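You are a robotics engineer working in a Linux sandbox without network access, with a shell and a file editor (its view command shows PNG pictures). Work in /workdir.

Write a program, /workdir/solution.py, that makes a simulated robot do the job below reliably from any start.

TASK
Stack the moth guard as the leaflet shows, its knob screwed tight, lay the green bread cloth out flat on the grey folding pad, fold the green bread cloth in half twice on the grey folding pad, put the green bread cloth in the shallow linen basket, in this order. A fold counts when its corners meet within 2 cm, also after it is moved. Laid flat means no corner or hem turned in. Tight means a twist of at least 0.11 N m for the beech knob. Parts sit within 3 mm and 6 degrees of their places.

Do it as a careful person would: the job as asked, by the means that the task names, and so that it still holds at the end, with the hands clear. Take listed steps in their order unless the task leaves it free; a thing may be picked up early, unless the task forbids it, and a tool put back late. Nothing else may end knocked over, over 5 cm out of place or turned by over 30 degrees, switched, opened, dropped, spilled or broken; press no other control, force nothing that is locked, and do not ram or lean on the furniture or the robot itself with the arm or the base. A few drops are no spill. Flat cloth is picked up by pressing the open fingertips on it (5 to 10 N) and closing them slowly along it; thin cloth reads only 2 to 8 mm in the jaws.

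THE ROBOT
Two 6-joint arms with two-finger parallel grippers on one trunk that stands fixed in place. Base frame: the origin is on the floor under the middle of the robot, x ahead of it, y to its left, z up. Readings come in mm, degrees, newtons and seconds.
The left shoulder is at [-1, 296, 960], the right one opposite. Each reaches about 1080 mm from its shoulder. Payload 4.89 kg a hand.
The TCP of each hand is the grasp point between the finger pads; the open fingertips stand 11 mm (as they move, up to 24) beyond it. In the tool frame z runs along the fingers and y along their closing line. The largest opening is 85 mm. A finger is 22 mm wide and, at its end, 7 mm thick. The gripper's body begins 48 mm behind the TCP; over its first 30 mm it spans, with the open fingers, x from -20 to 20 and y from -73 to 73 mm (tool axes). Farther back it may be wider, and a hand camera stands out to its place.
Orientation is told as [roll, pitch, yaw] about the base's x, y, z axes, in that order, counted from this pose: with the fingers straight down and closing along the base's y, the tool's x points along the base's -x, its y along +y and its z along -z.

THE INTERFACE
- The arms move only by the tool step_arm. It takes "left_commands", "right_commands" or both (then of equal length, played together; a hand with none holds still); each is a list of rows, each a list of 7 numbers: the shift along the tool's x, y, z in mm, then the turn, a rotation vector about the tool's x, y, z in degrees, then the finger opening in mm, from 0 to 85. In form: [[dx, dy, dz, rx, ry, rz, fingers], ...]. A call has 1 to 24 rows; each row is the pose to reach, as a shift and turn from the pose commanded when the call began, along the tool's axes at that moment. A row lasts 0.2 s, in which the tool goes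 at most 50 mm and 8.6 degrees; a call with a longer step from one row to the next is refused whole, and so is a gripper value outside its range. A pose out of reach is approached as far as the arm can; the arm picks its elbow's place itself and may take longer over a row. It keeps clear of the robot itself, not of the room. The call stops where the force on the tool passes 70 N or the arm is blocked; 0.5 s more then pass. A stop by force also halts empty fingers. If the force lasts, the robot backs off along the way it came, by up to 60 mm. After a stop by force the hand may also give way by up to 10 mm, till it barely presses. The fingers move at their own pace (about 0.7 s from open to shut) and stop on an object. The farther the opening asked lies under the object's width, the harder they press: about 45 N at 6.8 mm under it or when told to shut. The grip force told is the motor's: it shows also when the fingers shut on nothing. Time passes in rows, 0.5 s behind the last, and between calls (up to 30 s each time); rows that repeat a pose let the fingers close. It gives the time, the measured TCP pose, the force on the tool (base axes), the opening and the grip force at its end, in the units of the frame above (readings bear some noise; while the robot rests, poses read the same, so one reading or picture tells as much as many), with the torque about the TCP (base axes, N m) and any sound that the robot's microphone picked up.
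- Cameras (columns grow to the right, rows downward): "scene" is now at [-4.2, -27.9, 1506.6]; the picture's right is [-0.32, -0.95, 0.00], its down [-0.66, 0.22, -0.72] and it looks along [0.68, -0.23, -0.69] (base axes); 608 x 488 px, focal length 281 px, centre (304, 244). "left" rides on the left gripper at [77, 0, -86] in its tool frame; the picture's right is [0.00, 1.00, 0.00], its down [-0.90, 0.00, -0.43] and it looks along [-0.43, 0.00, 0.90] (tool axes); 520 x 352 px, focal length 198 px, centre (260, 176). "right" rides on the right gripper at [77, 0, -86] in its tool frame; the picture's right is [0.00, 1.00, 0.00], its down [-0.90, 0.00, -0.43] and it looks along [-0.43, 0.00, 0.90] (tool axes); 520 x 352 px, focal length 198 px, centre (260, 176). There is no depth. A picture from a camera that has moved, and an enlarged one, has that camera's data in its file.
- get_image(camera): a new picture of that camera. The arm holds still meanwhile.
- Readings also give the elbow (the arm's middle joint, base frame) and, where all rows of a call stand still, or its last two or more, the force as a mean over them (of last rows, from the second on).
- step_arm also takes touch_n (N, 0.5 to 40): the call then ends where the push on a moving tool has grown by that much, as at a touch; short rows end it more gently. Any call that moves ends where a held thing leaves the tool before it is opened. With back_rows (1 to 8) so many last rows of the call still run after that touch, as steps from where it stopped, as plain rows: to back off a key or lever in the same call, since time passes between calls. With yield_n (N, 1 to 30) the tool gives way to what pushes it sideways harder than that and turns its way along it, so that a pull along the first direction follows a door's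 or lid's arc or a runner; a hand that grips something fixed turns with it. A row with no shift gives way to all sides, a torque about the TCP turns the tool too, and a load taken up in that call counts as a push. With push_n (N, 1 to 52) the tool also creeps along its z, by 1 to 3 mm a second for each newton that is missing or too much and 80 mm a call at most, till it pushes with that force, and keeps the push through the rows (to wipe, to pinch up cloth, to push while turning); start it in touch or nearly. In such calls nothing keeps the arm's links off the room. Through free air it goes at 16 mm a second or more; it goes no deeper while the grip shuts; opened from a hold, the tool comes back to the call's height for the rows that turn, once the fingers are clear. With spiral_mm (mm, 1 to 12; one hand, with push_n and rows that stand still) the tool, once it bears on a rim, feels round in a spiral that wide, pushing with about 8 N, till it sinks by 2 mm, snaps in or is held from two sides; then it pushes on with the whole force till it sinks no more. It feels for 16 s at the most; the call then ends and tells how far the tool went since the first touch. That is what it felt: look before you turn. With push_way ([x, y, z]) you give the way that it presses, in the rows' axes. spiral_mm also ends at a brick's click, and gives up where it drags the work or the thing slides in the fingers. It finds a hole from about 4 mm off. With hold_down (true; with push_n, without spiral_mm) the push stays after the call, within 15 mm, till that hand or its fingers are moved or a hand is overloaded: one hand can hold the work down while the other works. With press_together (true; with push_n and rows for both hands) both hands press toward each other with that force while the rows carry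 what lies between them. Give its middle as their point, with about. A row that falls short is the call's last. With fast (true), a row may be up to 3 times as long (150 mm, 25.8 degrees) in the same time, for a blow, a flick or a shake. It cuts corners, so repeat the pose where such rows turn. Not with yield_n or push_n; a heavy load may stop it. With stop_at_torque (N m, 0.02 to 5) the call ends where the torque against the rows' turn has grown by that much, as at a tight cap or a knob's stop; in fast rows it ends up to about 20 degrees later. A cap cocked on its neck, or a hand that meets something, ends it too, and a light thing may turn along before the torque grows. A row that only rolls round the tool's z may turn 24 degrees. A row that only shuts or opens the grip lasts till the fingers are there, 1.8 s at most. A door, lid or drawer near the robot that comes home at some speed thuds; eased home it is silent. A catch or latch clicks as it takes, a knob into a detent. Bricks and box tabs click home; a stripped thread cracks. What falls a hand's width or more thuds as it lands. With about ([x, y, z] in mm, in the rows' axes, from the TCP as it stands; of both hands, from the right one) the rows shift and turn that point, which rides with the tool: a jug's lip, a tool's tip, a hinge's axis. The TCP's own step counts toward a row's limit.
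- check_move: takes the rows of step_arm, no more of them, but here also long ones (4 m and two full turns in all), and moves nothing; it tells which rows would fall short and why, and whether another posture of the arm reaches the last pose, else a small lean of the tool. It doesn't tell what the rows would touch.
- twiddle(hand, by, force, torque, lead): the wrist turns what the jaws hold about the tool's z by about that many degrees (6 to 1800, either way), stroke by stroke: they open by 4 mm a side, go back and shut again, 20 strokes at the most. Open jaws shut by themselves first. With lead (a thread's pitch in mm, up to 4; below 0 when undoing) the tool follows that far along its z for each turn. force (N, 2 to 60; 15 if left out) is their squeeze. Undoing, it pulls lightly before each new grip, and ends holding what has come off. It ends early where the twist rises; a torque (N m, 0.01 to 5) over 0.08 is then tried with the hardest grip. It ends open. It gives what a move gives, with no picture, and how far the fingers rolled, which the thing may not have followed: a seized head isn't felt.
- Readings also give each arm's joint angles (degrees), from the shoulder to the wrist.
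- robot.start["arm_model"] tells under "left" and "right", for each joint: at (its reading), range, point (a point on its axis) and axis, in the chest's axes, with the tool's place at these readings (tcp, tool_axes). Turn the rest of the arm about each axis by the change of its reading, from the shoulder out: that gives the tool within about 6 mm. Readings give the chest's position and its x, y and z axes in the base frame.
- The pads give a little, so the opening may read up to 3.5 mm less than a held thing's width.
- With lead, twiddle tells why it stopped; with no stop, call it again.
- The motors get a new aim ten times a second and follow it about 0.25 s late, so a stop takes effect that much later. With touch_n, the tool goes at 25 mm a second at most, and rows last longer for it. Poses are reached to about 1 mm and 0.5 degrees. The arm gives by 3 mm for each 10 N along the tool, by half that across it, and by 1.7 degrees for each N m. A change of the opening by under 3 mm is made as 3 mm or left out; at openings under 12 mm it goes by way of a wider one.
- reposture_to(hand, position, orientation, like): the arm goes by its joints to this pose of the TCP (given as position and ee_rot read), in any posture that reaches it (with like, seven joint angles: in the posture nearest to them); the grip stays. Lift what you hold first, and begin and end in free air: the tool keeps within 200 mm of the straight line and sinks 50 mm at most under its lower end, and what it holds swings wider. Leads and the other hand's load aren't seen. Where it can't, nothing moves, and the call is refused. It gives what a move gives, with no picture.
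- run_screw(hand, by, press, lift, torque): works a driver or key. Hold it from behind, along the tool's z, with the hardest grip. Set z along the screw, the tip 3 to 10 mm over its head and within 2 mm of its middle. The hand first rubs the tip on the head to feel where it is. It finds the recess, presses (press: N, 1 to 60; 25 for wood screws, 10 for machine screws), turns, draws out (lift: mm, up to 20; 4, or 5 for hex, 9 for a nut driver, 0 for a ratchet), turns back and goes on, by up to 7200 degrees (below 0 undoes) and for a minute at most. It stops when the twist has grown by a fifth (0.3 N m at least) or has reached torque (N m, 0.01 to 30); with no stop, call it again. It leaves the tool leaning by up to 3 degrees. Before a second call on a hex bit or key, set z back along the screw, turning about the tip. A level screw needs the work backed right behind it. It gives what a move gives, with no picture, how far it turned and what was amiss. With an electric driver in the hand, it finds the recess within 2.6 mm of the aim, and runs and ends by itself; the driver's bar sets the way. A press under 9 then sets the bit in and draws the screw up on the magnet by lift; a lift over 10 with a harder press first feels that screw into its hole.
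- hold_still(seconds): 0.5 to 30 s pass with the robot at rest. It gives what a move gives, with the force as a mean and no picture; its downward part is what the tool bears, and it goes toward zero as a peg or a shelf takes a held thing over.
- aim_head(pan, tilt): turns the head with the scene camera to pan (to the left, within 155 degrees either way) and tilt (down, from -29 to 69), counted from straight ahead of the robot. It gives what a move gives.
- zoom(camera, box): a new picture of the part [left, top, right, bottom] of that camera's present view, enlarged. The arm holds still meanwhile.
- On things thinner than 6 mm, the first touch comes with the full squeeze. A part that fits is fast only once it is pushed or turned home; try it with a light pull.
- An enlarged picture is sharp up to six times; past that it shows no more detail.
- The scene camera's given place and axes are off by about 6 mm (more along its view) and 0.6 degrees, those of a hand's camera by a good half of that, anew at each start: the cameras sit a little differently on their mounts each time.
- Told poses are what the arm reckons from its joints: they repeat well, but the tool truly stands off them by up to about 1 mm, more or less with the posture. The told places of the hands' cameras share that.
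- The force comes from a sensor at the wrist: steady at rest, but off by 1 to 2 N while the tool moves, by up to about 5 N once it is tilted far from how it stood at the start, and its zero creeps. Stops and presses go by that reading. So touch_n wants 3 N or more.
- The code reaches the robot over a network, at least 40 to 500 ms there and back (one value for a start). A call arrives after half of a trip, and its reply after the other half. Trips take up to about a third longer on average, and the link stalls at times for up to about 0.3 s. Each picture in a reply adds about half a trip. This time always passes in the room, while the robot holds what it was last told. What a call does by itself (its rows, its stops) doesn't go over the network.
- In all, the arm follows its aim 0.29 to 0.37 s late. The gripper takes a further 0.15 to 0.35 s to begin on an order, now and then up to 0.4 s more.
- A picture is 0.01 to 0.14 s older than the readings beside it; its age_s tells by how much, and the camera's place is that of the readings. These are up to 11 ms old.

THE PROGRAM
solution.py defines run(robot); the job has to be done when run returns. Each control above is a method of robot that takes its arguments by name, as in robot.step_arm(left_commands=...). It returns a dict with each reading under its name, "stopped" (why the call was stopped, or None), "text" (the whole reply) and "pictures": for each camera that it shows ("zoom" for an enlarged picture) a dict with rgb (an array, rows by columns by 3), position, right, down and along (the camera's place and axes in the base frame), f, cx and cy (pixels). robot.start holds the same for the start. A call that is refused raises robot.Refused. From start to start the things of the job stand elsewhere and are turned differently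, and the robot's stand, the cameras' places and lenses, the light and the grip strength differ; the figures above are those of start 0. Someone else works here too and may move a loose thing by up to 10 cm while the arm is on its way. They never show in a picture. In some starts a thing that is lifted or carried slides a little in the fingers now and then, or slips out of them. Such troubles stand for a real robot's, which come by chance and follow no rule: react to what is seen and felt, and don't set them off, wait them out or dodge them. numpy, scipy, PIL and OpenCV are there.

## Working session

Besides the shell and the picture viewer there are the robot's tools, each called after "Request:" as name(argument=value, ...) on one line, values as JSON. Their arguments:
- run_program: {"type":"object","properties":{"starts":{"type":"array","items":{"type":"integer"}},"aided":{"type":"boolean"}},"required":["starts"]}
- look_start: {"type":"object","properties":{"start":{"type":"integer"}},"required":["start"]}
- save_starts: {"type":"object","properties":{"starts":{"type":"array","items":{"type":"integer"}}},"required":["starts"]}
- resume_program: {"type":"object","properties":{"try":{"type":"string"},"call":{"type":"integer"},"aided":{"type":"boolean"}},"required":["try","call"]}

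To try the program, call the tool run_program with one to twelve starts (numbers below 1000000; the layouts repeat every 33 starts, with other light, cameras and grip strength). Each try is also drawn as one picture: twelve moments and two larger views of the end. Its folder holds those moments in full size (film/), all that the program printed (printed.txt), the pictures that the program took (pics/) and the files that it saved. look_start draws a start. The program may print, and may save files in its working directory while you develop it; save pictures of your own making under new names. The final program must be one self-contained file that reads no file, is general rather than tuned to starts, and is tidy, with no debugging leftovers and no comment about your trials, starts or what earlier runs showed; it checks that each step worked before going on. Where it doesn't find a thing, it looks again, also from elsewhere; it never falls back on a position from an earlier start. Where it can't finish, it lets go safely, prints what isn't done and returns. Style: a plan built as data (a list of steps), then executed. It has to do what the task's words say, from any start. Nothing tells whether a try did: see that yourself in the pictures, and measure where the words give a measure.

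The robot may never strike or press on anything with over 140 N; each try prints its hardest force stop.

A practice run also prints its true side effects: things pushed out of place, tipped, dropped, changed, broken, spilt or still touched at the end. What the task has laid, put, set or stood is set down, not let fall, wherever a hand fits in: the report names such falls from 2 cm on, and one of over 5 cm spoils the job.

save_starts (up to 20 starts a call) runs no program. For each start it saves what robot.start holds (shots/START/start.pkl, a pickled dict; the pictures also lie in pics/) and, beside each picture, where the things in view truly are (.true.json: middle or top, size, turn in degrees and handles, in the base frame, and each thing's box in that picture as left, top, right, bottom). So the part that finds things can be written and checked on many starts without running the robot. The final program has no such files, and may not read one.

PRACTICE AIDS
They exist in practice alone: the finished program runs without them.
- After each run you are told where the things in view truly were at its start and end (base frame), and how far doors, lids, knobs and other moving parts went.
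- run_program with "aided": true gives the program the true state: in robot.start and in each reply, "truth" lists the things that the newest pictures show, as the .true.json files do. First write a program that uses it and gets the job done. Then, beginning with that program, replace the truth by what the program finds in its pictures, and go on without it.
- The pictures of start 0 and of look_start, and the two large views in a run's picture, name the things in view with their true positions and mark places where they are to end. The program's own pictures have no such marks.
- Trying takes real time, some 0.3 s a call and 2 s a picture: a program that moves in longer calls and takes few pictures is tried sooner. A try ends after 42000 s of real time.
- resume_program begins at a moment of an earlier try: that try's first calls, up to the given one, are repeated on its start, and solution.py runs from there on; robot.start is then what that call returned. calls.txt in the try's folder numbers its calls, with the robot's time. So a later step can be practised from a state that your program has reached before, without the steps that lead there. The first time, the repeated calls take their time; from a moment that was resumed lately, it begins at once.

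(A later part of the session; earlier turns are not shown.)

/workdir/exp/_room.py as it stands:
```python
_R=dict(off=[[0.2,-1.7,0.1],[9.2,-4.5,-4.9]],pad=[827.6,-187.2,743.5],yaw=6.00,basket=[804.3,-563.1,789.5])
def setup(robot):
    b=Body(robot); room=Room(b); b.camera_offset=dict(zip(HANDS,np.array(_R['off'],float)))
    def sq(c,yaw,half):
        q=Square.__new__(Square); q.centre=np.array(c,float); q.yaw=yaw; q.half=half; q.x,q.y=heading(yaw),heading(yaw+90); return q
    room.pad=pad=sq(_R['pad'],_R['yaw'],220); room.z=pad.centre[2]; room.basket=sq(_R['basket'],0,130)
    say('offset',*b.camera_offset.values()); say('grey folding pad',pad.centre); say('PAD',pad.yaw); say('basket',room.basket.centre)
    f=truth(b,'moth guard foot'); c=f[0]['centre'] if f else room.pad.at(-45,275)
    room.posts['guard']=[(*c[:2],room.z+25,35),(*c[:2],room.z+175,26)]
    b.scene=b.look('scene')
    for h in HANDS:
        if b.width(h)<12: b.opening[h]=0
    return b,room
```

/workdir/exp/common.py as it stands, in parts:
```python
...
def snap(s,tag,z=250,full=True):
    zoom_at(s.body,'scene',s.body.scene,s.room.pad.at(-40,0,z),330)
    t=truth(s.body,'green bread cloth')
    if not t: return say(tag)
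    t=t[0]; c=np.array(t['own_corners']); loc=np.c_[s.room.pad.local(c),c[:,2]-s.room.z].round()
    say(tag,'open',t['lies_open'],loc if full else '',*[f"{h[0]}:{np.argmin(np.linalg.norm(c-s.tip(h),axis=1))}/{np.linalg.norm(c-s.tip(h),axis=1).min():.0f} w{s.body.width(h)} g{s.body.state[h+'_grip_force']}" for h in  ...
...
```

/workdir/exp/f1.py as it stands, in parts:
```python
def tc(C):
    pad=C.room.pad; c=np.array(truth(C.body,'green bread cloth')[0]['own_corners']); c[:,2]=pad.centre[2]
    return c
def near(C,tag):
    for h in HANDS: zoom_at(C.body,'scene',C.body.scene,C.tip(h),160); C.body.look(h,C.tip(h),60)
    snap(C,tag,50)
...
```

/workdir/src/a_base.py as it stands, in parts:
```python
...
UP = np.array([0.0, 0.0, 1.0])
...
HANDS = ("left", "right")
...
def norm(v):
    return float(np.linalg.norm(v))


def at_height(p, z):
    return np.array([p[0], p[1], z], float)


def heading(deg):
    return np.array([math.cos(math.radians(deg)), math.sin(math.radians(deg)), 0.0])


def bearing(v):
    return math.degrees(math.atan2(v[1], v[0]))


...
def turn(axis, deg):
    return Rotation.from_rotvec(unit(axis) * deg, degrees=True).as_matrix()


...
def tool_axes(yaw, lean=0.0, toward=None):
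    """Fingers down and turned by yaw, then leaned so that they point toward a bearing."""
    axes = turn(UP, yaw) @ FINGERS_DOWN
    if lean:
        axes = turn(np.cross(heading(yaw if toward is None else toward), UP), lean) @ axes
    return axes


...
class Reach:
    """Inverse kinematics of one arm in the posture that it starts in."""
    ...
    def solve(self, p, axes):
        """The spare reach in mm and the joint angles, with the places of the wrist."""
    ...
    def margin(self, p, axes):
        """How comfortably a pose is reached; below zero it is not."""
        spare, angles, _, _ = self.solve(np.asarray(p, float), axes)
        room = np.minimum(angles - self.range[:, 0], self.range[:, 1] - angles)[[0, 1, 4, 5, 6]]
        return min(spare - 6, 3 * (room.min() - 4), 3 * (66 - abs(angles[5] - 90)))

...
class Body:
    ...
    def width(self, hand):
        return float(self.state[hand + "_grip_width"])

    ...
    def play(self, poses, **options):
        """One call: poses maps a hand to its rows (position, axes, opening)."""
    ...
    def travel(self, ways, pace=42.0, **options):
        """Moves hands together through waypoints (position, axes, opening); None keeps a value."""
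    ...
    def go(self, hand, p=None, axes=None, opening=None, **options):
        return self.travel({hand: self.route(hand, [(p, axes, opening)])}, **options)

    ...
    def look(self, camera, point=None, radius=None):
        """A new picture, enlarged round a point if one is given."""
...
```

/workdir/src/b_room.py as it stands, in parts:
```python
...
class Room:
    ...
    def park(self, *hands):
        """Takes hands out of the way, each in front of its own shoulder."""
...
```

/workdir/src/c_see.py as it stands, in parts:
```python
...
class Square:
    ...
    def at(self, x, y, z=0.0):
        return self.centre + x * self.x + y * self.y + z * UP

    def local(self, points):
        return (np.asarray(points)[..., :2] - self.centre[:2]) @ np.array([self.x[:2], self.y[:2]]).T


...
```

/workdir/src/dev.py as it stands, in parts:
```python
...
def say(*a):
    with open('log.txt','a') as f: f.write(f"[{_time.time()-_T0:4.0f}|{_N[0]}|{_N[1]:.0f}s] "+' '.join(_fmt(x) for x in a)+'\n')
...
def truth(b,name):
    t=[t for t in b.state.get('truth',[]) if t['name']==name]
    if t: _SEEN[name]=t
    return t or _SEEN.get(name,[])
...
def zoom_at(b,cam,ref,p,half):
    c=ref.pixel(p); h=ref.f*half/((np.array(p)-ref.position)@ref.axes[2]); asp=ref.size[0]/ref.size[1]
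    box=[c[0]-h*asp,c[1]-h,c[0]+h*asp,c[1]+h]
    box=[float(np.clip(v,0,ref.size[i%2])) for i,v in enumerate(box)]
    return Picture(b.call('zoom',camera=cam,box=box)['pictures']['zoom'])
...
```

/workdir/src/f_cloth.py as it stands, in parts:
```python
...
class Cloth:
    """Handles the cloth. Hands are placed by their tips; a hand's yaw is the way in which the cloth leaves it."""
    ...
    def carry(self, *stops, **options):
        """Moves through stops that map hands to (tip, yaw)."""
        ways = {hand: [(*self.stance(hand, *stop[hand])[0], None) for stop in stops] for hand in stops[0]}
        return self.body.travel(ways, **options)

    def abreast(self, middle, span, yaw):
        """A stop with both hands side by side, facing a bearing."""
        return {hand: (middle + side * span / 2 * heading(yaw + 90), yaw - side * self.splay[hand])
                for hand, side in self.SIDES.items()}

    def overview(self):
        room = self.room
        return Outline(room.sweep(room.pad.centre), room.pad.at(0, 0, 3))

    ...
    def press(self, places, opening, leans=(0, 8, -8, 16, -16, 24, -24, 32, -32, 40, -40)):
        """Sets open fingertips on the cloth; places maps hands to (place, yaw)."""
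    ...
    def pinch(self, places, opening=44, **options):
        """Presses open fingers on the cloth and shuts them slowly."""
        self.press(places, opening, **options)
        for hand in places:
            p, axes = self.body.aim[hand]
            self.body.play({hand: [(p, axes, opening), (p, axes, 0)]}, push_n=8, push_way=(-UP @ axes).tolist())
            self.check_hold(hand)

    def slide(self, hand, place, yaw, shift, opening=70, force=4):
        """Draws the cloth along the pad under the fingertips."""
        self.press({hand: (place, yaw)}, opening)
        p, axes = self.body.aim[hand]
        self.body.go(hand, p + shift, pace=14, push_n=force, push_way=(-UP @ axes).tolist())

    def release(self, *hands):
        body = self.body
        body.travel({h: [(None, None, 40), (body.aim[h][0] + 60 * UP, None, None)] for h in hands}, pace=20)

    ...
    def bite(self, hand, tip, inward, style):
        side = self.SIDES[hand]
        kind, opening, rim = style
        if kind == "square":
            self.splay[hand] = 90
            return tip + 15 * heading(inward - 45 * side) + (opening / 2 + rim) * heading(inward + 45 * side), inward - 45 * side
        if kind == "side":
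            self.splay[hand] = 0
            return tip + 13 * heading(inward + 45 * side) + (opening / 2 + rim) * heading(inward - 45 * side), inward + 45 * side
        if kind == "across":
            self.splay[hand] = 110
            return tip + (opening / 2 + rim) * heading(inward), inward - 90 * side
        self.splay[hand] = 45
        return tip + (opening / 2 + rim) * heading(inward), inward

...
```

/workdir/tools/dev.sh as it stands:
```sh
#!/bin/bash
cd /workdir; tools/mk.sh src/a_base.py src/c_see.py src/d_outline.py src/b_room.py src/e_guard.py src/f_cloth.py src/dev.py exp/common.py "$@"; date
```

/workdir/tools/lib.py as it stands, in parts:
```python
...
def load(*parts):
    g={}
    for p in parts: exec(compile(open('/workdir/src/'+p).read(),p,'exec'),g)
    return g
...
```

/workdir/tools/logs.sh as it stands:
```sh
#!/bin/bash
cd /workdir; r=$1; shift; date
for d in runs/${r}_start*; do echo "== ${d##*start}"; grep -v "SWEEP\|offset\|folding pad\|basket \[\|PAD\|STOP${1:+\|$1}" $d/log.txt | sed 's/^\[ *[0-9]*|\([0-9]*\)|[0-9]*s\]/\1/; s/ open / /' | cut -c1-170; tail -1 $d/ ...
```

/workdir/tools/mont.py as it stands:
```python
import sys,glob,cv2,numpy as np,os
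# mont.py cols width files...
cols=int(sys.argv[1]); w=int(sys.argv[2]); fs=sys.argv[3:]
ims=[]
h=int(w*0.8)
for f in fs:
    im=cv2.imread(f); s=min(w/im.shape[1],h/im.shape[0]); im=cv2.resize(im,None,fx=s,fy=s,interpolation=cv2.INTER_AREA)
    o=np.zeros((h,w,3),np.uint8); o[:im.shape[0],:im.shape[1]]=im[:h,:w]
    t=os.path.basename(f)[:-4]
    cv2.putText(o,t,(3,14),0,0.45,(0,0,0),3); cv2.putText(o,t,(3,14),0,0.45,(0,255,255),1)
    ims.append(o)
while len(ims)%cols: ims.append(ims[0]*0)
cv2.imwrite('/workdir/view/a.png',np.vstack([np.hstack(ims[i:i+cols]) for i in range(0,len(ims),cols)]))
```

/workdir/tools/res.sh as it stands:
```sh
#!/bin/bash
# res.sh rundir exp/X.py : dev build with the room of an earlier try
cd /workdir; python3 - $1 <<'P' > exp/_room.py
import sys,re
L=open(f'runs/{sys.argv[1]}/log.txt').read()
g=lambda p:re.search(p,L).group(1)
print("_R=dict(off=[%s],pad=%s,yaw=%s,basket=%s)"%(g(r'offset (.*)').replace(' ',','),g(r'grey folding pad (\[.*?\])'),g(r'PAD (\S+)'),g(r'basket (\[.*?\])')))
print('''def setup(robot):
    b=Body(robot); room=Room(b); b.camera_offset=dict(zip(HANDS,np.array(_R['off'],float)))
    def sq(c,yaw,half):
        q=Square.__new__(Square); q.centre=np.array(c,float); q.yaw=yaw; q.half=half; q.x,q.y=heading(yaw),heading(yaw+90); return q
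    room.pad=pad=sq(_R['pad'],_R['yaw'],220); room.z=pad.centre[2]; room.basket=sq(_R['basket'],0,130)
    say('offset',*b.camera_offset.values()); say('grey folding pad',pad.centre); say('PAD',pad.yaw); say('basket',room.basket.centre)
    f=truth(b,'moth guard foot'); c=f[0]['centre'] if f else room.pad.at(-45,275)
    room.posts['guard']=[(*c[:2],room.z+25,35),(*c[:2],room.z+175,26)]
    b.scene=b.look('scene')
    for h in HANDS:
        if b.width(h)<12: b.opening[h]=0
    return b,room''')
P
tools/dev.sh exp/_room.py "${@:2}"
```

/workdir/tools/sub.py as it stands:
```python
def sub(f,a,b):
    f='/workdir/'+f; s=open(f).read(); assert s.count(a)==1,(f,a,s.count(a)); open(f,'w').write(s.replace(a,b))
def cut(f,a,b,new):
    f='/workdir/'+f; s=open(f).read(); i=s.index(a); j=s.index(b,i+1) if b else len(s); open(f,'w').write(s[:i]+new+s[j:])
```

View /workdir/view/a.png

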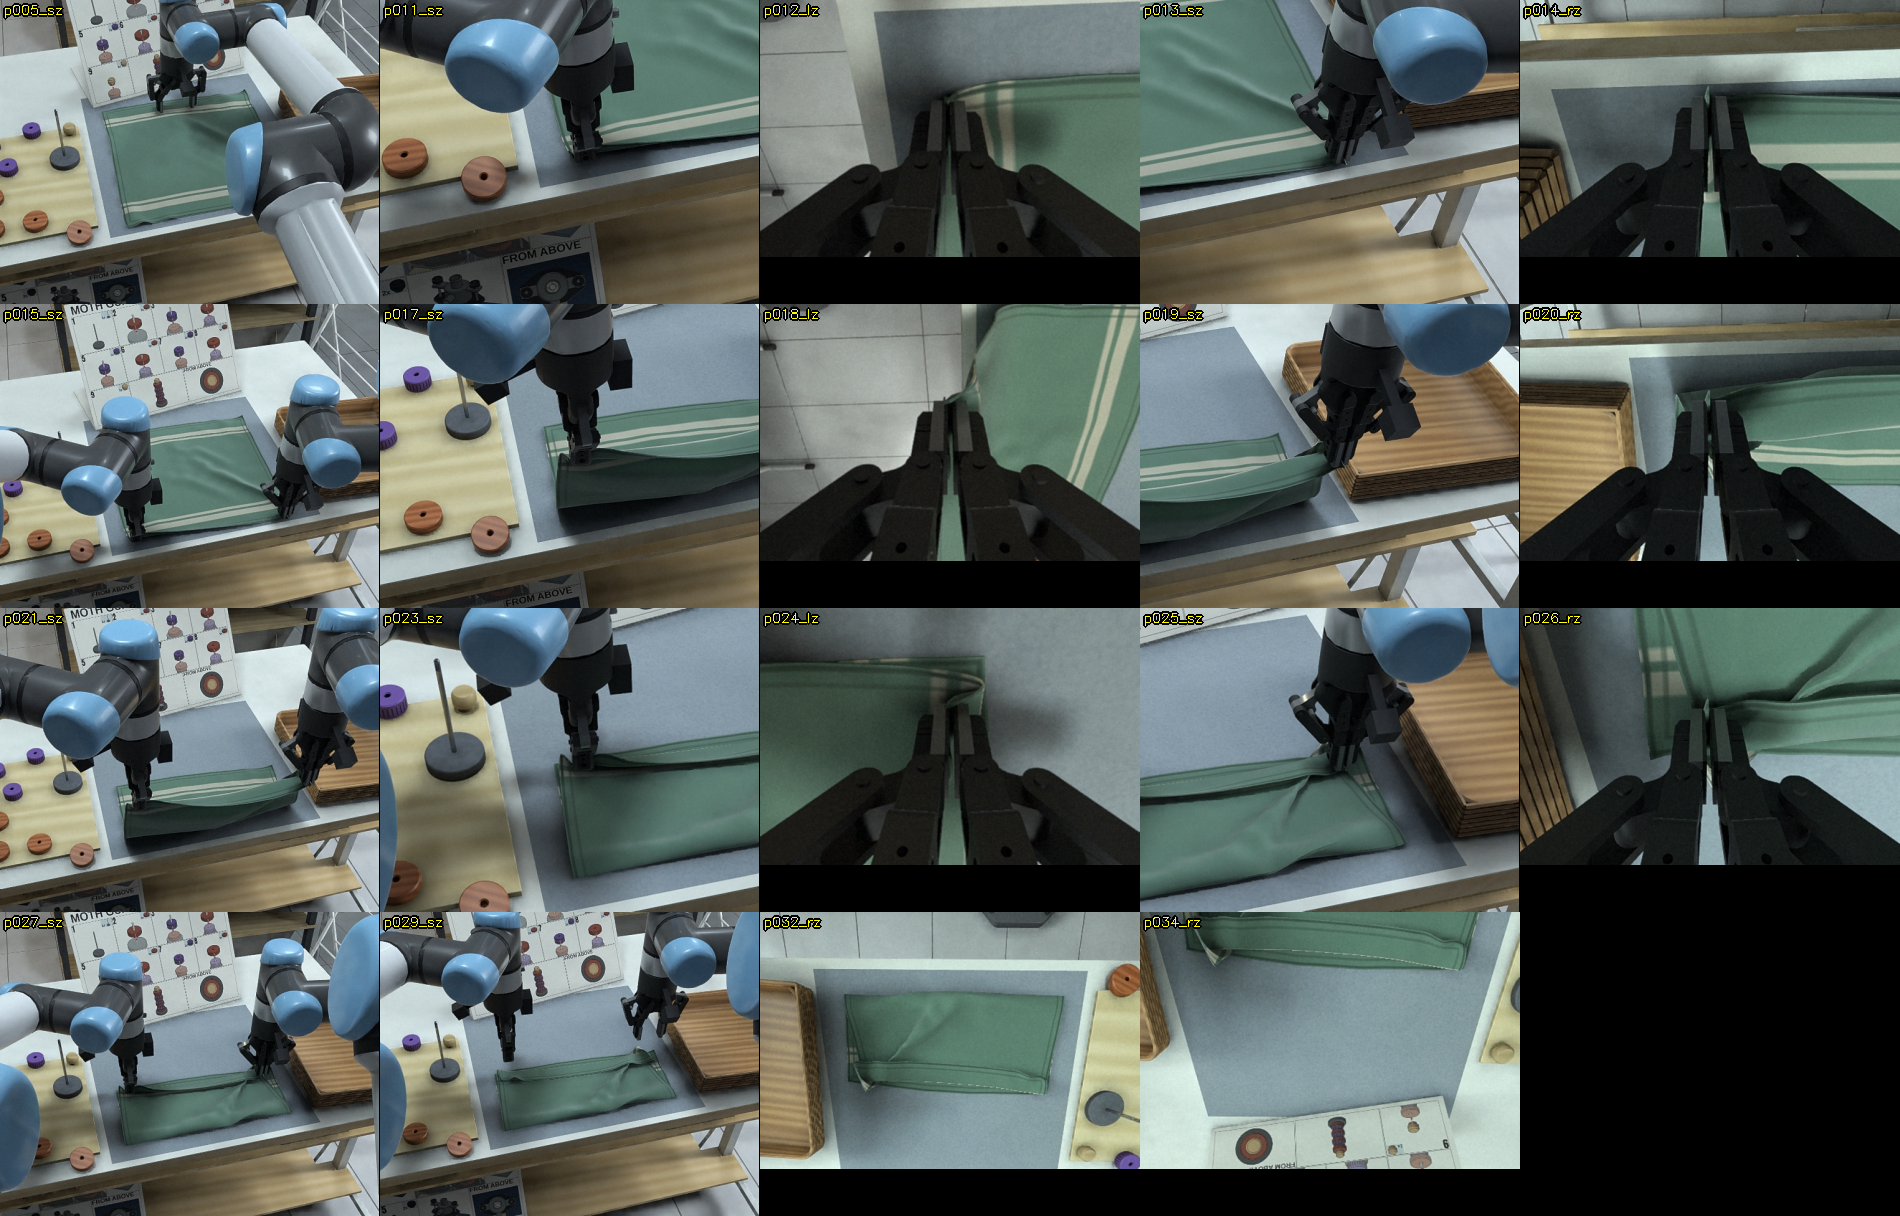

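```bash
cd /workdir
cat > /tmp/k.py <<'E'
import sys; sys.path.insert(0,'/workdir/tools')
from lib import *
g=load('a_base.py'); globals().update(g)
for s,(px,py,pyaw) in {35:(770,-399,-7),12:(826,-188,6),13:(854,-330,5),28:(856,-178,3)}.items():
    st=pickle.load(open(f'/workdir/shots/{s}/start.pkl','rb'))
    for h,ys in (('left',(160,70)),('right',(-160,-70,0))):
        R=Reach(st['arm_model'][h],np.array(st['chest position']))
        if s==35: print(h,R.base,R.upper,R.fore,R.offset,R.hand,R.wrist,R.range.tolist())
        for y in ys:
            tip=np.array([px,py,742])-240*heading(pyaw)+y*heading(pyaw+90)
            out=[]
            for yaw in (-60,-45,-30,-15,0,15,30,45):
                ms=[]
                for sp in (90,-90):
                    ax=tool_axes(pyaw+yaw,85)@turn(UP,sp)
                    ms.append(int(R.margin(tip-22*ax[:,2],ax)))
                a=R.solve(tip-22*ax[:,2],ax)
                out.append(f"{yaw}:{ms[0]}/{ms[1]}(e{a[1][3]:.0f})")
            print(s,h[0],y,' '.join(out))
E
python3 /tmp/k.py
```

```text
left [ 60.  420.2 960. ] 425.0033214056972 392.08112048107 -134.03752605791175 242.04279 100.0250528961848 [[-170.0, 170.0], [-95.0, 112.0], [0.0, 0.0], [2.0, 164.0], [-66.0, 273.0], [-170.0, 170.0], [-175.0, 175.0]]
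35 l 160 -60:62/62(e86) -45:54/54(e88) -30:60/60(e85) -15:78/78(e78) 0:49/49(e67) 15:-4/-4(e53) 30:-49/-49(e48) 45:-40/-40(e29)
35 l 70 -60:78/78(e74) -45:79/79(e75) -30:76/76(e70) -15:66/66(e61) 0:34/34(e45) 15:-16/-16(e20) 30:-55/-55(e30) 45:-71/-71(e0)
right [  60.  -419.8  960. ] 424.96771722772854 391.8975874528097 134.00427771586556 242.00235 100.05846685589161 [[-170.0, 170.0], [-95.0, 112.0], [0.0, 0.0], [2.0, 164.0], [-66.0, 273.0], [-170.0, 170.0], [-175.0, 175.0]]
35 r -160 -60:-4/-4(e115) -45:-52/-52(e122) -30:-92/-92(e129) -15:-120/-120(e132) 0:-115/-115(e133) 15:-57/-57(e133) 30:-51/-51(e147) 45:-17/-17(e133)
35 r -70 -60:-39/-39(e112) -45:-18/-18(e117) -30:-64/-64(e124) -15:-102/-102(e130) 0:-123/-123(e133) 15:-107/-107(e133) 30:-48/-48(e136) 45:-42/-42(e144)
35 r 0 -60:-56/-56(e119) -45:-16/-16(e112) -30:-34/-34(e119) -15:-76/-76(e126) 0:-107/-107(e131) 15:-114/-114(e132) 30:-81/-81(e131) 45:-56/-56(e142)
12 l 160 -60:13/13(e104) -45:8/8(e105) -30:18/18(e101) -15:40/40(e94) 0:31/31(e85) 15:-20/-20(e74) 30:-56/-56(e82) 45:-27/-27(e56)
12 l 70 -60:41/41(e93) -45:41/41(e93) -30:54/54(e88) -15:74/74(e79) 0:17/17(e67) 15:-31/-31(e56) 30:-54/-54(e63) 45:-18/-18(e12)
12 r -160 -60:-13/-13(e102) -45:-1/-1(e110) -30:-36/-36(e118) -15:-61/-61(e123) 0:-68/-68(e125) 15:-51/-51(e123) 30:-28/-28(e120) 45:-55/-55(e132)
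12 r -70 -60:-42/-42(e100) -45:6/6(e104) -30:-12/-12(e113) -15:-44/-44(e119) 0:-63/-63(e123) 15:-61/-61(e124) 30:-34/-34(e121) 45:-44/-44(e120)
12 r 0 -60:-56/-56(e105) -45:-16/-16(e99) -30:11/11(e107) -15:-23/-23(e115) 0:-48/-48(e120) 15:-57/-57(e122) 30:-43/-43(e121) 45:-17/-17(e118)
13 l 160 -60:63/63(e84) -45:63/63(e84) -30:76/76(e79) -15:74/74(e69) 0:18/18(e55) 15:-30/-30(e40) 30:-55/-55(e49) 45:-49/-49(e0)
13 l 70 -60:75/75(e69) -45:73/73(e67) -30:66/66(e60) -15:51/51(e46) 0:7/7(e21) 15:-38/-38(e0) 30:-50/-50(e0) 45:-138/-138(e0)
13 r -160 -60:16/16(e105) -45:-18/-18(e113) -30:-43/-43(e119) -15:-52/-52(e121) 0:-39/-39(e120) 15:-11/-11(e116) 30:-55/-55(e122) 45:-33/-33(e113)
13 r -70 -60:2/2(e102) -45:-5/-5(e111) -30:-37/-37(e118) -15:-57/-57(e122) 0:-58/-58(e123) 15:-34/-34(e121) 30:-37/-37(e118) 45:-50/-50(e126)
13 r 0 -60:-22/-22(e99) -45:12/12(e107) -30:-23/-23(e115) -15:-50/-50(e121) 0:-61/-61(e123) 15:-49/-49(e122) 30:-13/-13(e119) 45:-55/-55(e126)
28 l 160 -60:26/26(e100) -45:14/14(e103) -30:17/17(e101) -15:35/35(e96) 0:57/57(e87) 15:1/1(e76) 30:-45/-45(e70) 45:-44/-44(e65)
28 l 70 -60:48/48(e91) -45:42/42(e92) -30:50/50(e89) -15:70/70(e82) 0:39/39(e71) 15:-12/-12(e58) 30:-54/-54(e60) 45:-34/-34(e33)
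28 r -160 -60:-28/-28(e97) -45:22/22(e104) -30:-15/-15(e113) -15:-42/-42(e119) 0:-55/-55(e122) 15:-47/-47(e121) 30:-15/-15(e118) 45:-50/-50(e120)
28 r -70 -60:-52/-52(e97) -45:-7/-7(e97) -30:11/11(e106) -15:-21/-21(e114) 0:-43/-43(e119) 15:-48/-48(e120) 30:-31/-31(e119) 45:-20/-20(e115)
28 r 0 -60:-56/-56(e100) -45:-27/-27(e92) -30:25/25(e100) -15:0/0(e108) 0:-25/-25(e115) 15:-38/-38(e118) 30:-31/-31(e117) 45:-3/-3(e114)
```

```bash
cd /workdir && python3 - <<'E'
import sys; sys.path.insert(0,'tools')
from sub import *
cut('exp/f1.py','def near(',None,'''def near(C,tag,hands=HANDS):
    for h in hands: C.body.look(h,C.tip(h),80)
    zoom_at(C.body,'scene',C.body.scene,(C.tip('left')+C.tip('right'))/2-20*UP,190); say(tag,np.c_[C.room.pad.local(tc(C))].round())
def zfold(C,span,L,drop=28):
    pad=C.room.pad; yaw=pad.yaw; A=lambda x,z,y=0,yaw=pad.yaw:C.abreast(pad.at(x,y,z),span,yaw)
    C.carry(A(-230,100),A(-200,L-30),A(-200,L+20),A(-285,L+20),A(-285,L-100),pace=30); near(C,'hang',())
    C.carry(A(-180,L-100),A(-60,0.62*L),A(5,0.5*L),pace=22); near(C,'half')
    c=np.array(truth(C.body,'green bread cloth')[0]['own_corners']); c=c[np.argsort(c[:,2])[:2]]; c=c[np.argsort(-c[:,1])]
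    x,y=pad.local(c.mean(0)); yaw=bearing(c[0]-c[1])-90
    C.carry(*(A(x+a,z,y,yaw) for a,z in((0.5*L,0.44*L),(0.3*L,0.36*L),(0.13*L,0.2*L),(14,drop))),pace=18); near(C,'down')
    C.body.travel({h:[(None,None,50),(None,None,None)] for h in HANDS}); near(C,'open')
    C.release(*HANDS); C.room.park('left'); C.overview(); snap(C,'FOLD',0)
def run(robot):
    b,room=setup(robot); C=Cloth(room); pad=room.pad
    C.slide('right',pad.at(80,0),pad.yaw,40*pad.x); snap(C,'slid',0)
    c=tc(C); idx=[np.argmax(c@heading(pad.yaw+a)) for a in (135,-135,45,-45)]; NL,NR,FL,FR=c[idx]
    yaw=bearing(NL-NR+FL-FR)-90; e=heading(yaw)
    C.pinch({'left':C.bite('left',NL,yaw-45,('side',40,8)),'right':C.bite('right',NR,yaw+45,('side',40,-3))},40)
    near(C,'pinched')
    zfold(C,norm(C.tip('left')-C.tip('right'))-30,358)
''')
E
tools/res.sh 019_start12 exp/f1.py
```

```text
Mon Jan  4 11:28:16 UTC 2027
```

Request:
resume_program(try="019_start12", call=102, aided=true)

```text
start 12: the program ran to its end; ended at 247 s after 36 calls; force stops 0; side effects: none; picture: runs/021_start12/film.png
truly, at the start (base frame, mm): moth guard foot middle [800.0, 90.0, 821.0], turned 15.0 degrees; cedar ring middle [627.0, 226.0, 758.0], turned -84.0 degrees; lavender capsule middle [785.0, 207.0, 762.0], turned -174.0 degrees; cedar ring middle [634.0, 146.0, 758.0], turned -84.0 degrees; lavender capsule middle [860.0, 249.0, 762.0], turned -84.0 degrees; cedar ring middle [706.0, 234.0, 758.0], turned -84.0 degrees; lavender capsule middle [897.0, 163.0, 762.0], turned -91.0 degrees; cedar ring middle [597.0, 65.0, 755.0], turned -109.0 degrees; beech knob middle [887.0, 79.0, 763.0], turned 101.0 degrees; green bread cloth middle [745.0, -182.0, 772.0], its own corners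 [[836.0, -133.0, 749.0], [761.0, -247.0, 744.0], [649.0, -241.0, 744.0], [786.0, -118.0, 767.0]], 20% lying open; grey folding pad top [826.0, -188.0, 743.0], turned -84.0 degrees; basket top [805.0, -564.0, 748.0], turned -88.0 degrees; moth guard board middle [751.0, 157.0, 747.0], turned -84.0 degrees; shallow linen basket middle [805.0, -564.0, 767.0], turned -88.0 degrees
truly, at the end (base frame, mm): moth guard foot middle [800.0, 90.0, 821.0], turned 15.0 degrees; cedar ring middle [627.0, 226.0, 758.0], turned -84.0 degrees; lavender capsule middle [785.0, 207.0, 762.0], turned -174.0 degrees; cedar ring middle [634.0, 146.0, 758.0], turned -84.0 degrees; lavender capsule middle [860.0, 249.0, 762.0], turned -84.0 degrees; cedar ring middle [706.0, 234.0, 758.0], turned -84.0 degrees; lavender capsule middle [897.0, 163.0, 762.0], turned -91.0 degrees; cedar ring middle [597.0, 65.0, 755.0], turned -109.0 degrees; beech knob middle [887.0, 79.0, 763.0], turned 101.0 degrees; green bread cloth middle [744.0, -195.0, 746.0], its own corners [[634.0, -31.0, 744.0], [644.0, -70.0, 746.0], [685.0, -368.0, 748.0], [689.0, -389.0, 744.0]], 50% lying open; grey folding pad top [826.0, -188.0, 743.0], turned -84.0 degrees; basket top [805.0, -564.0, 748.0], turned -88.0 degrees; moth guard leaflet middle [1127.0, -154.0, 876.0], turned -74.0 degrees
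```

```bash
cd /workdir && tools/logs.sh 021; python3 tools/mont.py 4 440 $(ls runs/021_start12/p*.png | sed -n '3,18p')
```

```text
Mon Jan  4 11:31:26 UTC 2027
== 12
5 slid 0.98 [[155,176,0],[-206,186,2],[-223,-161,0],[137,-182,14]]
13 pinched [[143,184],[-206,168],[-223,-139],[133,-177]]
15 hang [[-252,169],[-298,144],[-299,-133],[-253,-187]]
19 half [[-177,176],[-6,139],[-11,-132],[-160,-182]]
23 down [[-177,176],[-173,137],[-164,-135],[-160,-182]]
27 [[-176,176],[-170,136],[-161,-165],[-159,-186]]
34 FOLD 0.50 [[-176,176,0],[-170,136,2],[-161,-165,4],[-159,-186,0]]
[ 160|34|246s
```

View /workdir/view/a.png

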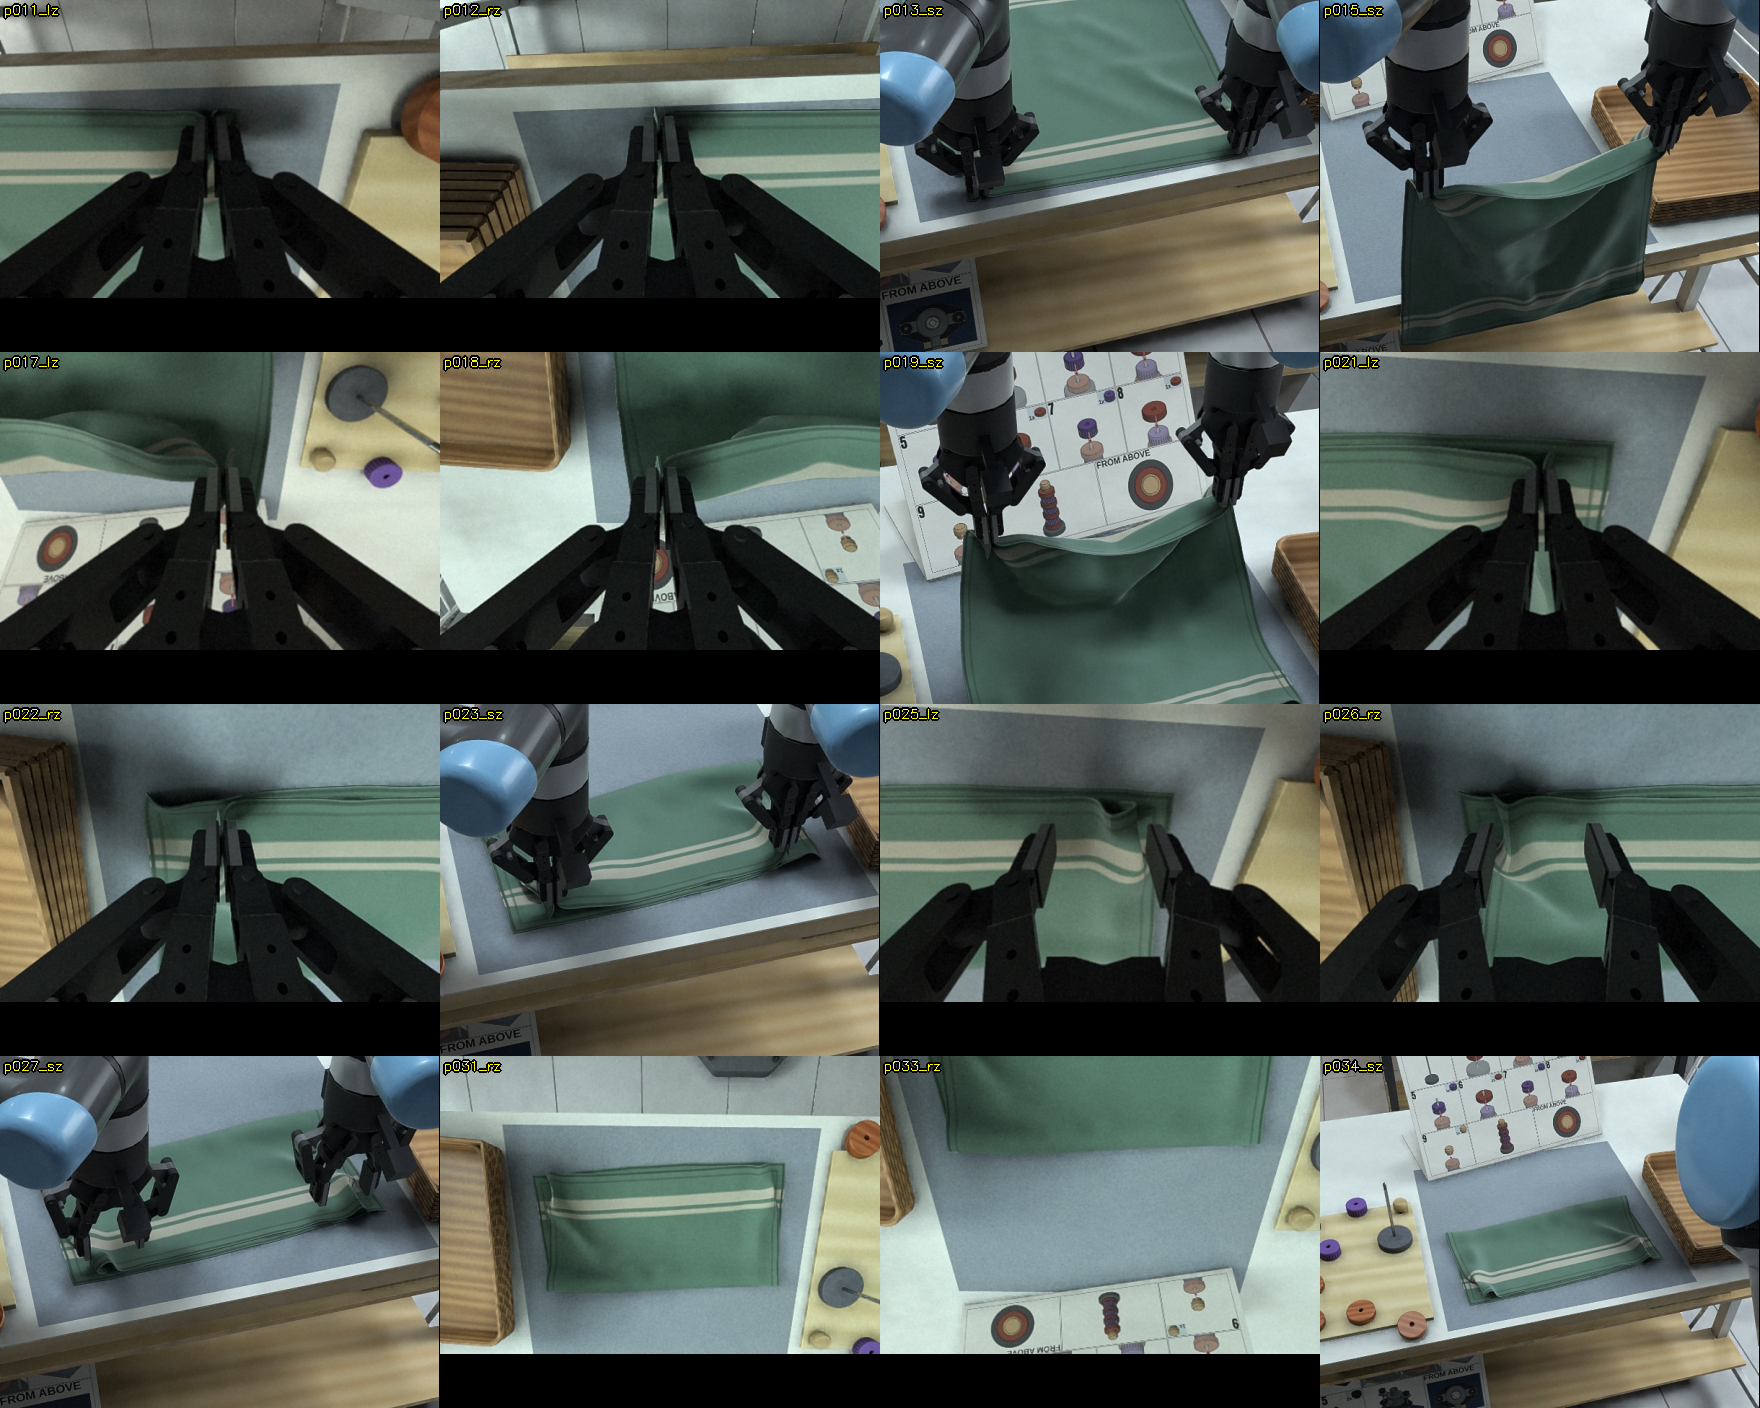

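```bash
cd /workdir
python3 - <<'E'
import sys; sys.path.insert(0,'tools')
from sub import *
cut('exp/f1.py',"    C.pinch({'left'",None,'''    C.pinch({'left':C.bite('left',NL,yaw-45,('across',42,5)),'right':C.bite('right',NR,yaw+45,('across',42,-1))},42)
    near(C,'pinched')
    zfold(C,norm(C.tip('left')-C.tip('right'))-4,358)
    c=tc(C); Lh,Rh=c[idx[2]],c[idx[3]]; yaw=bearing(Lh-Rh)-90; mid=(Lh+Rh)/2+89*heading(yaw)
    C.press({h:(mid+s*135*heading(yaw+90),yaw) for h,s in C.SIDES.items()},70)
    goal=pad.at(-30,0); ang=pad.yaw+90-yaw; ways={}
    for h in HANDS:
        p,axes=b.aim[h]; ways[h]=[(mid+t*(goal-mid)+turn(UP,t*ang)@(p-mid),turn(UP,t*ang)@axes,70) for t in np.linspace(0,1,20)]
    b.play(ways,push_n=4); C.release(*HANDS); room.park('left'); C.overview(); snap(C,'turned',0)
    c=tc(C); NR=(c[idx[2]]+c[idx[0]])/2; yaw=bearing(c[idx[3]]-c[idx[2]]); NL=NR+178*heading(yaw+90)
    C.pinch({'left':C.bite('left',NL,yaw-45,('across',46,0)),'right':C.bite('right',NR,yaw+45,('across',46,0))},46)
    near(C,'pinched')
    zfold(C,norm(C.tip('left')-C.tip('right'))-4,358)
''')
sub('exp/f1.py',"    x,y=pad.local(c.mean(0)); yaw=bearing(c[0]-c[1])-90\n","    x,y=pad.local(c.mean(0)); yaw=bearing(c[0]-c[1])-90\n    if span<200: y+=89; yaw=pad.yaw\n")
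sub('src/f_cloth.py','''            self.splay[hand] = 110
            return tip + (opening / 2 + rim) * heading(inward), inward - 90 * side''','''            self.splay[hand] = -45
            return tip + (opening / 2 + rim) * heading(inward), inward + 90 * side''')
E
python3 - <<'E'
import sys; sys.path.insert(0,'/workdir/tools')
from sub import *
sub('src/f_cloth.py','''            self.splay[hand] = -45
            return tip + (opening / 2 + rim) * heading(inward), inward + 90 * side''','''            self.splay[hand] = 135
            return tip + (opening / 2 + rim) * heading(inward), inward - 90 * side''')
E
tools/res.sh 019_start12 exp/f1.py
```

```text
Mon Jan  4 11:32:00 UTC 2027
```

Request:
resume_program(try="019_start12", call=102, aided=true)

```text
start 12: the program crashed; ended at 270 s after 42 calls; force stops 0; side effects: none; picture: runs/022_start12/film.png
truly, at the start (base frame, mm): moth guard foot middle [800.0, 90.0, 821.0], turned 15.0 degrees; cedar ring middle [627.0, 226.0, 758.0], turned -84.0 degrees; lavender capsule middle [785.0, 207.0, 762.0], turned -174.0 degrees; cedar ring middle [634.0, 146.0, 758.0], turned -84.0 degrees; lavender capsule middle [860.0, 249.0, 762.0], turned -84.0 degrees; cedar ring middle [706.0, 234.0, 758.0], turned -84.0 degrees; lavender capsule middle [897.0, 163.0, 762.0], turned -91.0 degrees; cedar ring middle [597.0, 65.0, 755.0], turned -109.0 degrees; beech knob middle [887.0, 79.0, 763.0], turned 101.0 degrees; green bread cloth middle [745.0, -182.0, 772.0], its own corners [[836.0, -133.0, 749.0], [761.0, -247.0, 744.0], [649.0, -241.0, 744.0], [786.0, -118.0, 767.0]], 20% lying open; grey folding pad top [826.0, -188.0, 743.0], turned -84.0 degrees; basket top [805.0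, -564.0, 748.0], turned -88.0 degrees; moth guard board middle [751.0, 157.0, 747.0], turned -84.0 degrees; shallow linen basket middle [805.0, -564.0, 767.0], turned -88.0 degrees
truly, at the end (base frame, mm): moth guard foot middle [800.0, 90.0, 821.0], turned 15.0 degrees; cedar ring middle [627.0, 226.0, 758.0], turned -84.0 degrees; lavender capsule middle [785.0, 207.0, 762.0], turned -174.0 degrees; cedar ring middle [634.0, 146.0, 758.0], turned -84.0 degrees; lavender capsule middle [860.0, 249.0, 762.0], turned -84.0 degrees; cedar ring middle [706.0, 234.0, 758.0], turned -84.0 degrees; lavender capsule middle [897.0, 163.0, 762.0], turned -91.0 degrees; cedar ring middle [597.0, 65.0, 755.0], turned -109.0 degrees; beech knob middle [887.0, 79.0, 763.0], turned 101.0 degrees; green bread cloth middle [804.0, -207.0, 746.0], its own corners [[632.0, -296.0, 744.0], [638.0, -286.0, 746.0], [982.0, -294.0, 744.0], [991.0, -257.0, 744.0]], 50% lying open; grey folding pad top [826.0, -188.0, 743.0], turned -84.0 degrees; moth guard leaflet middle [1127.0, -154.0, 876.0], turned -74.0 degrees; moth guard board middle [751.0, 157.0, 747.0], turned -84.0 degrees; shallow linen basket middle [805.0, -564.0, 767.0], turned -88.0 degrees
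Traceback (most recent call last):
  File "solution.py", line 1468, in run
    b.play(ways,push_n=4); C.release(*HANDS); room.park('left'); C.overview(); snap(C,'turned',0)
                           ~~~~~~~~~^^^^^^^^
  File "solution.py", line 1280, in release
    body.travel({h: [(None, None, 40), (body.aim[h][0] + 60 * UP, None, None)] for h in hands}, pace=20)
    ~~~~~~~~~~~^^^^^^^^^^^^^^^^^^^^^^^^^^^^^^^^^^^^^^^^^^^^^^^^^^^^^^^^^^^^^^^^^^^^^^^^^^^^^^^^^^^^^^^^^
  File "solution.py", line 261, in travel
    reply = self.play({h: r[first:first + chunk] for h, r in rows.items()}, **options)
  File "solution.py", line 236, in play
    raise Miss(reply["stopped"])
<run_path>.Miss: stopped in row 4 (left hand): the held thing left the tool; the commanded pose is now the measured one
```

```bash
cd /workdir && tools/logs.sh 022; python3 tools/mont.py 6 320 $(ls runs/022_start12/p*.png | sed -n '3,40p')
```

```text
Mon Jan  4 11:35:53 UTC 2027
== 12
5 slid 0.98 [[155,176,0],[-206,186,2],[-223,-161,0],[137,-182,14]]
14 pinched [[138,186],[-193,169],[-205,-149],[129,-172]]
16 hang [[-257,209],[-288,158],[-282,-157],[-280,-145]]
20 half [[-183,222],[1,159],[8,-157],[-238,-132]]
24 down [[-198,229],[-176,204],[-217,-112],[-210,-134]]
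28 [[-199,229],[-187,219],[-242,-119],[-209,-135]]
35 FOLD 0.50 [[-199,229,0],[-187,219,2],[-242,-119,0],[-209,-135,0]]
[ 210|40|270s
```

View /workdir/view/a.png

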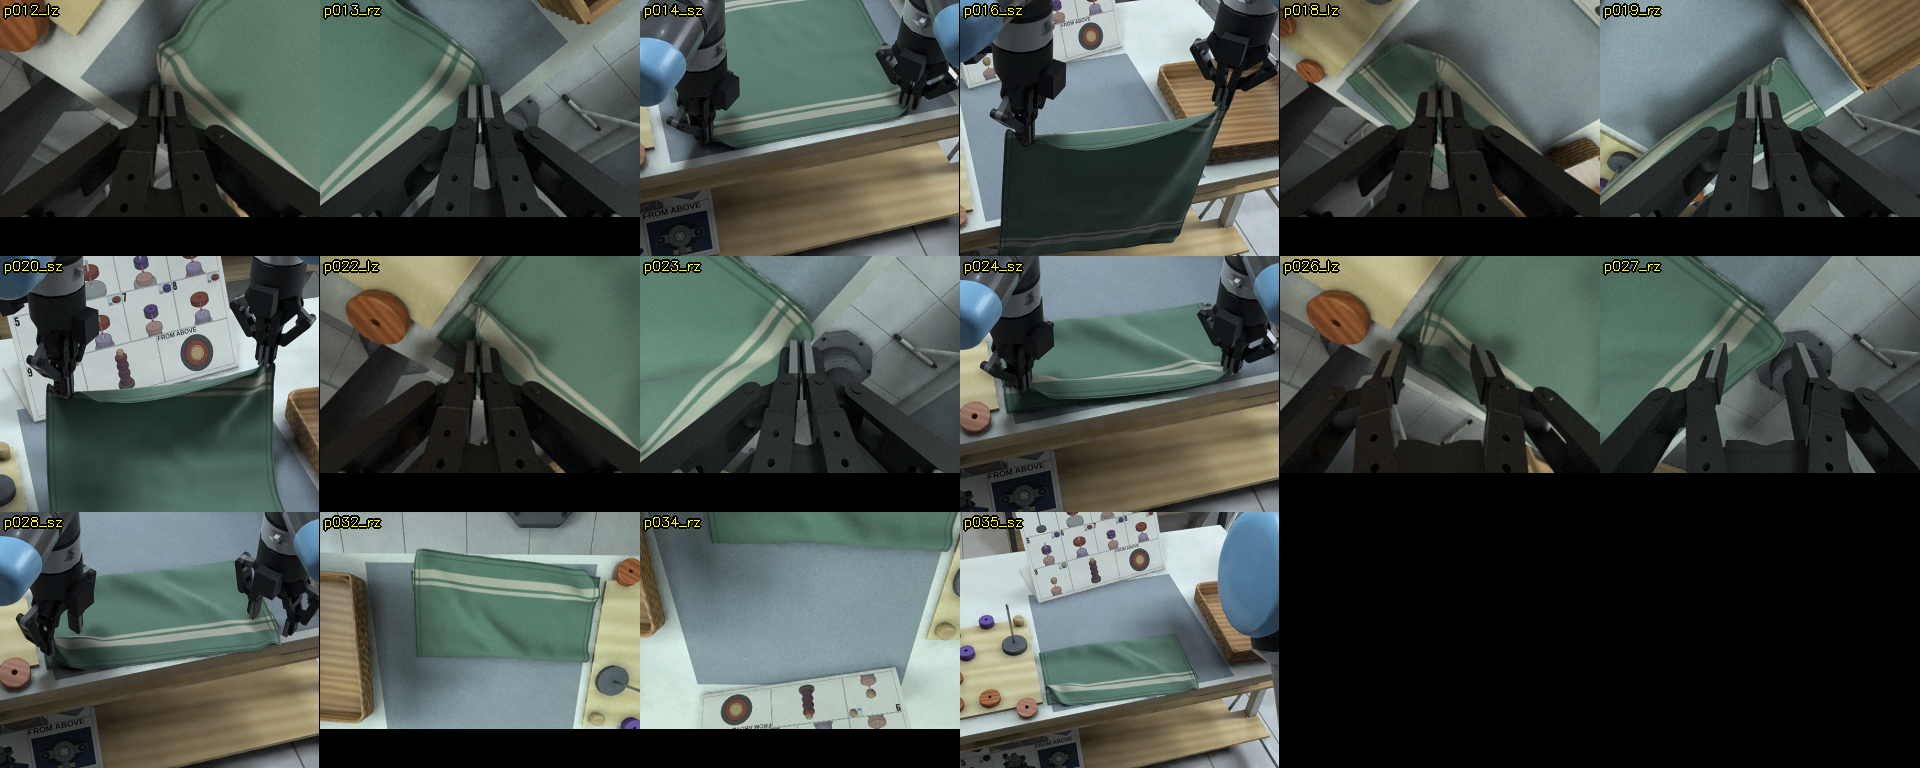

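```bash
cd /workdir && cat > exp/f1.py <<'E'
def tc(C):
    pad=C.room.pad; c=np.array(truth(C.body,'green bread cloth')[0]['own_corners']); c[:,2]=pad.centre[2]
    return c
def near(C,tag,hands=HANDS):
    for h in hands: C.body.look(h,C.tip(h),80)
    zoom_at(C.body,'scene',C.body.scene,(C.tip('left')+C.tip('right'))/2-20*UP,190); say(tag,np.c_[C.room.pad.local(tc(C))].round(),[C.body.width(h) for h in HANDS])
def zfold(C,span,L,bite,drop=14):
    pad=C.room.pad; yaw=pad.yaw; A=lambda x,z,y=0,yaw=pad.yaw:C.abreast(pad.at(x,y,z),span,yaw)
    C.carry(A(-210,100),A(-190,L-40),A(-200,L+10),A(-275,L+10),A(-275,L-110),pace=30); near(C,'hang',())
    C.carry(A(-180,L-110),A(-60,0.6*L),A(-5,0.47*L),A(-30,0.38*L),pace=22); near(C,'half')
    c=np.array(truth(C.body,'green bread cloth')[0]['own_corners']); c=c[np.argsort(c[:,2])[:2]]; c=c[np.argsort(-c[:,1])]
    x,y=pad.local(c.mean(0)); yaw=bearing(c[0]-c[1])-90
    if span<200: y+=89; yaw=pad.yaw
    C.carry(*(A(x+bite+a,z,y,yaw) for a,z in((0.22*L,0.3*L),(0.09*L,0.16*L),(0,drop))),pace=18); near(C,'down')
    C.release(*HANDS); near(C,'open')
def glide(C,pivot,stops):
    b=C.body; ways={}
    for h in HANDS:
        p,axes=b.aim[h]; ways[h]=[(goal+turn(UP,ang)@(p-pivot),turn(UP,ang)@axes,None) for goal,ang in stops]
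    b.travel(ways,pace=14,push_n=4)
def up(C,*hs): C.body.travel({h:[(C.body.aim[h][0]+40*UP,None,None)] for h in hs})
def run(robot):
    b,room=setup(robot); C=Cloth(room); pad=room.pad
    C.slide('right',pad.at(80,0),pad.yaw,40*pad.x); snap(C,'slid',0)
    c=tc(C); idx=[np.argmax(c@heading(pad.yaw+a)) for a in (135,-135,45,-45)]; NL,NR,FL,FR=c[idx]
    yaw=bearing(NL-NR+FL-FR)-90; e=heading(yaw); st=('square',38,-3)
    C.pinch({'left':C.bite('left',NL,yaw-45,st),'right':C.bite('right',NR,yaw+45,st)},st[1])
    near(C,'pinched')
    zfold(C,norm(C.tip('left')-C.tip('right'))-2,358,33)
    c=tc(C); Lh,Rh=c[idx[2]],c[idx[3]]; yaw=bearing(Lh-Rh)-90; mid=(Lh+Rh)/2+89*heading(yaw)
    C.press({h:(mid+s*125*heading(yaw+90),yaw) for h,s in C.SIDES.items()},60)
    glide(C,mid,[(pad.at(-238-60+89,0),pad.yaw-yaw)]); near(C,'iron',())
    mid=pad.at(-238-60+89,0); glide(C,mid,[(pad.at(-120,0),0)]); near(C,'ironed',())
    mid=pad.at(-120,0); glide(C,mid,[(pad.at(-120+90*min(1,1.6*t),0),90*t) for t in np.linspace(0.1,1,10)])
    up(C,*HANDS); room.park('left'); C.overview(); snap(C,'turned',0)
    c=tc(C); NR=(c[idx[2]]+c[idx[0]])/2; yaw=bearing(c[idx[3]]-c[idx[2]]); NL=NR+178*heading(yaw+90); st=('square',44,-4)
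    C.pinch({'left':C.bite('left',NL,yaw-45,st),'right':C.bite('right',NR,yaw+45,st)},st[1])
    near(C,'pinched')
    zfold(C,norm(C.tip('left')-C.tip('right'))-2,358,36)
    mid=at_height(C.tip('left')+C.tip('right'),2*room.z)/2+55*pad.x
    room.park('left'); C.slide('right',mid,pad.yaw,pad.at(-238-60+89,0)-mid,85); snap(C,'iron',0)
    b.go('right',b.aim['right'][0]+130*pad.x,pace=14,push_n=4); C.overview(); snap(C,'FOLD2',0)
E
tools/res.sh 019_start12 exp/f1.py
```

```text
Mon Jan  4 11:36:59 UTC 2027
```

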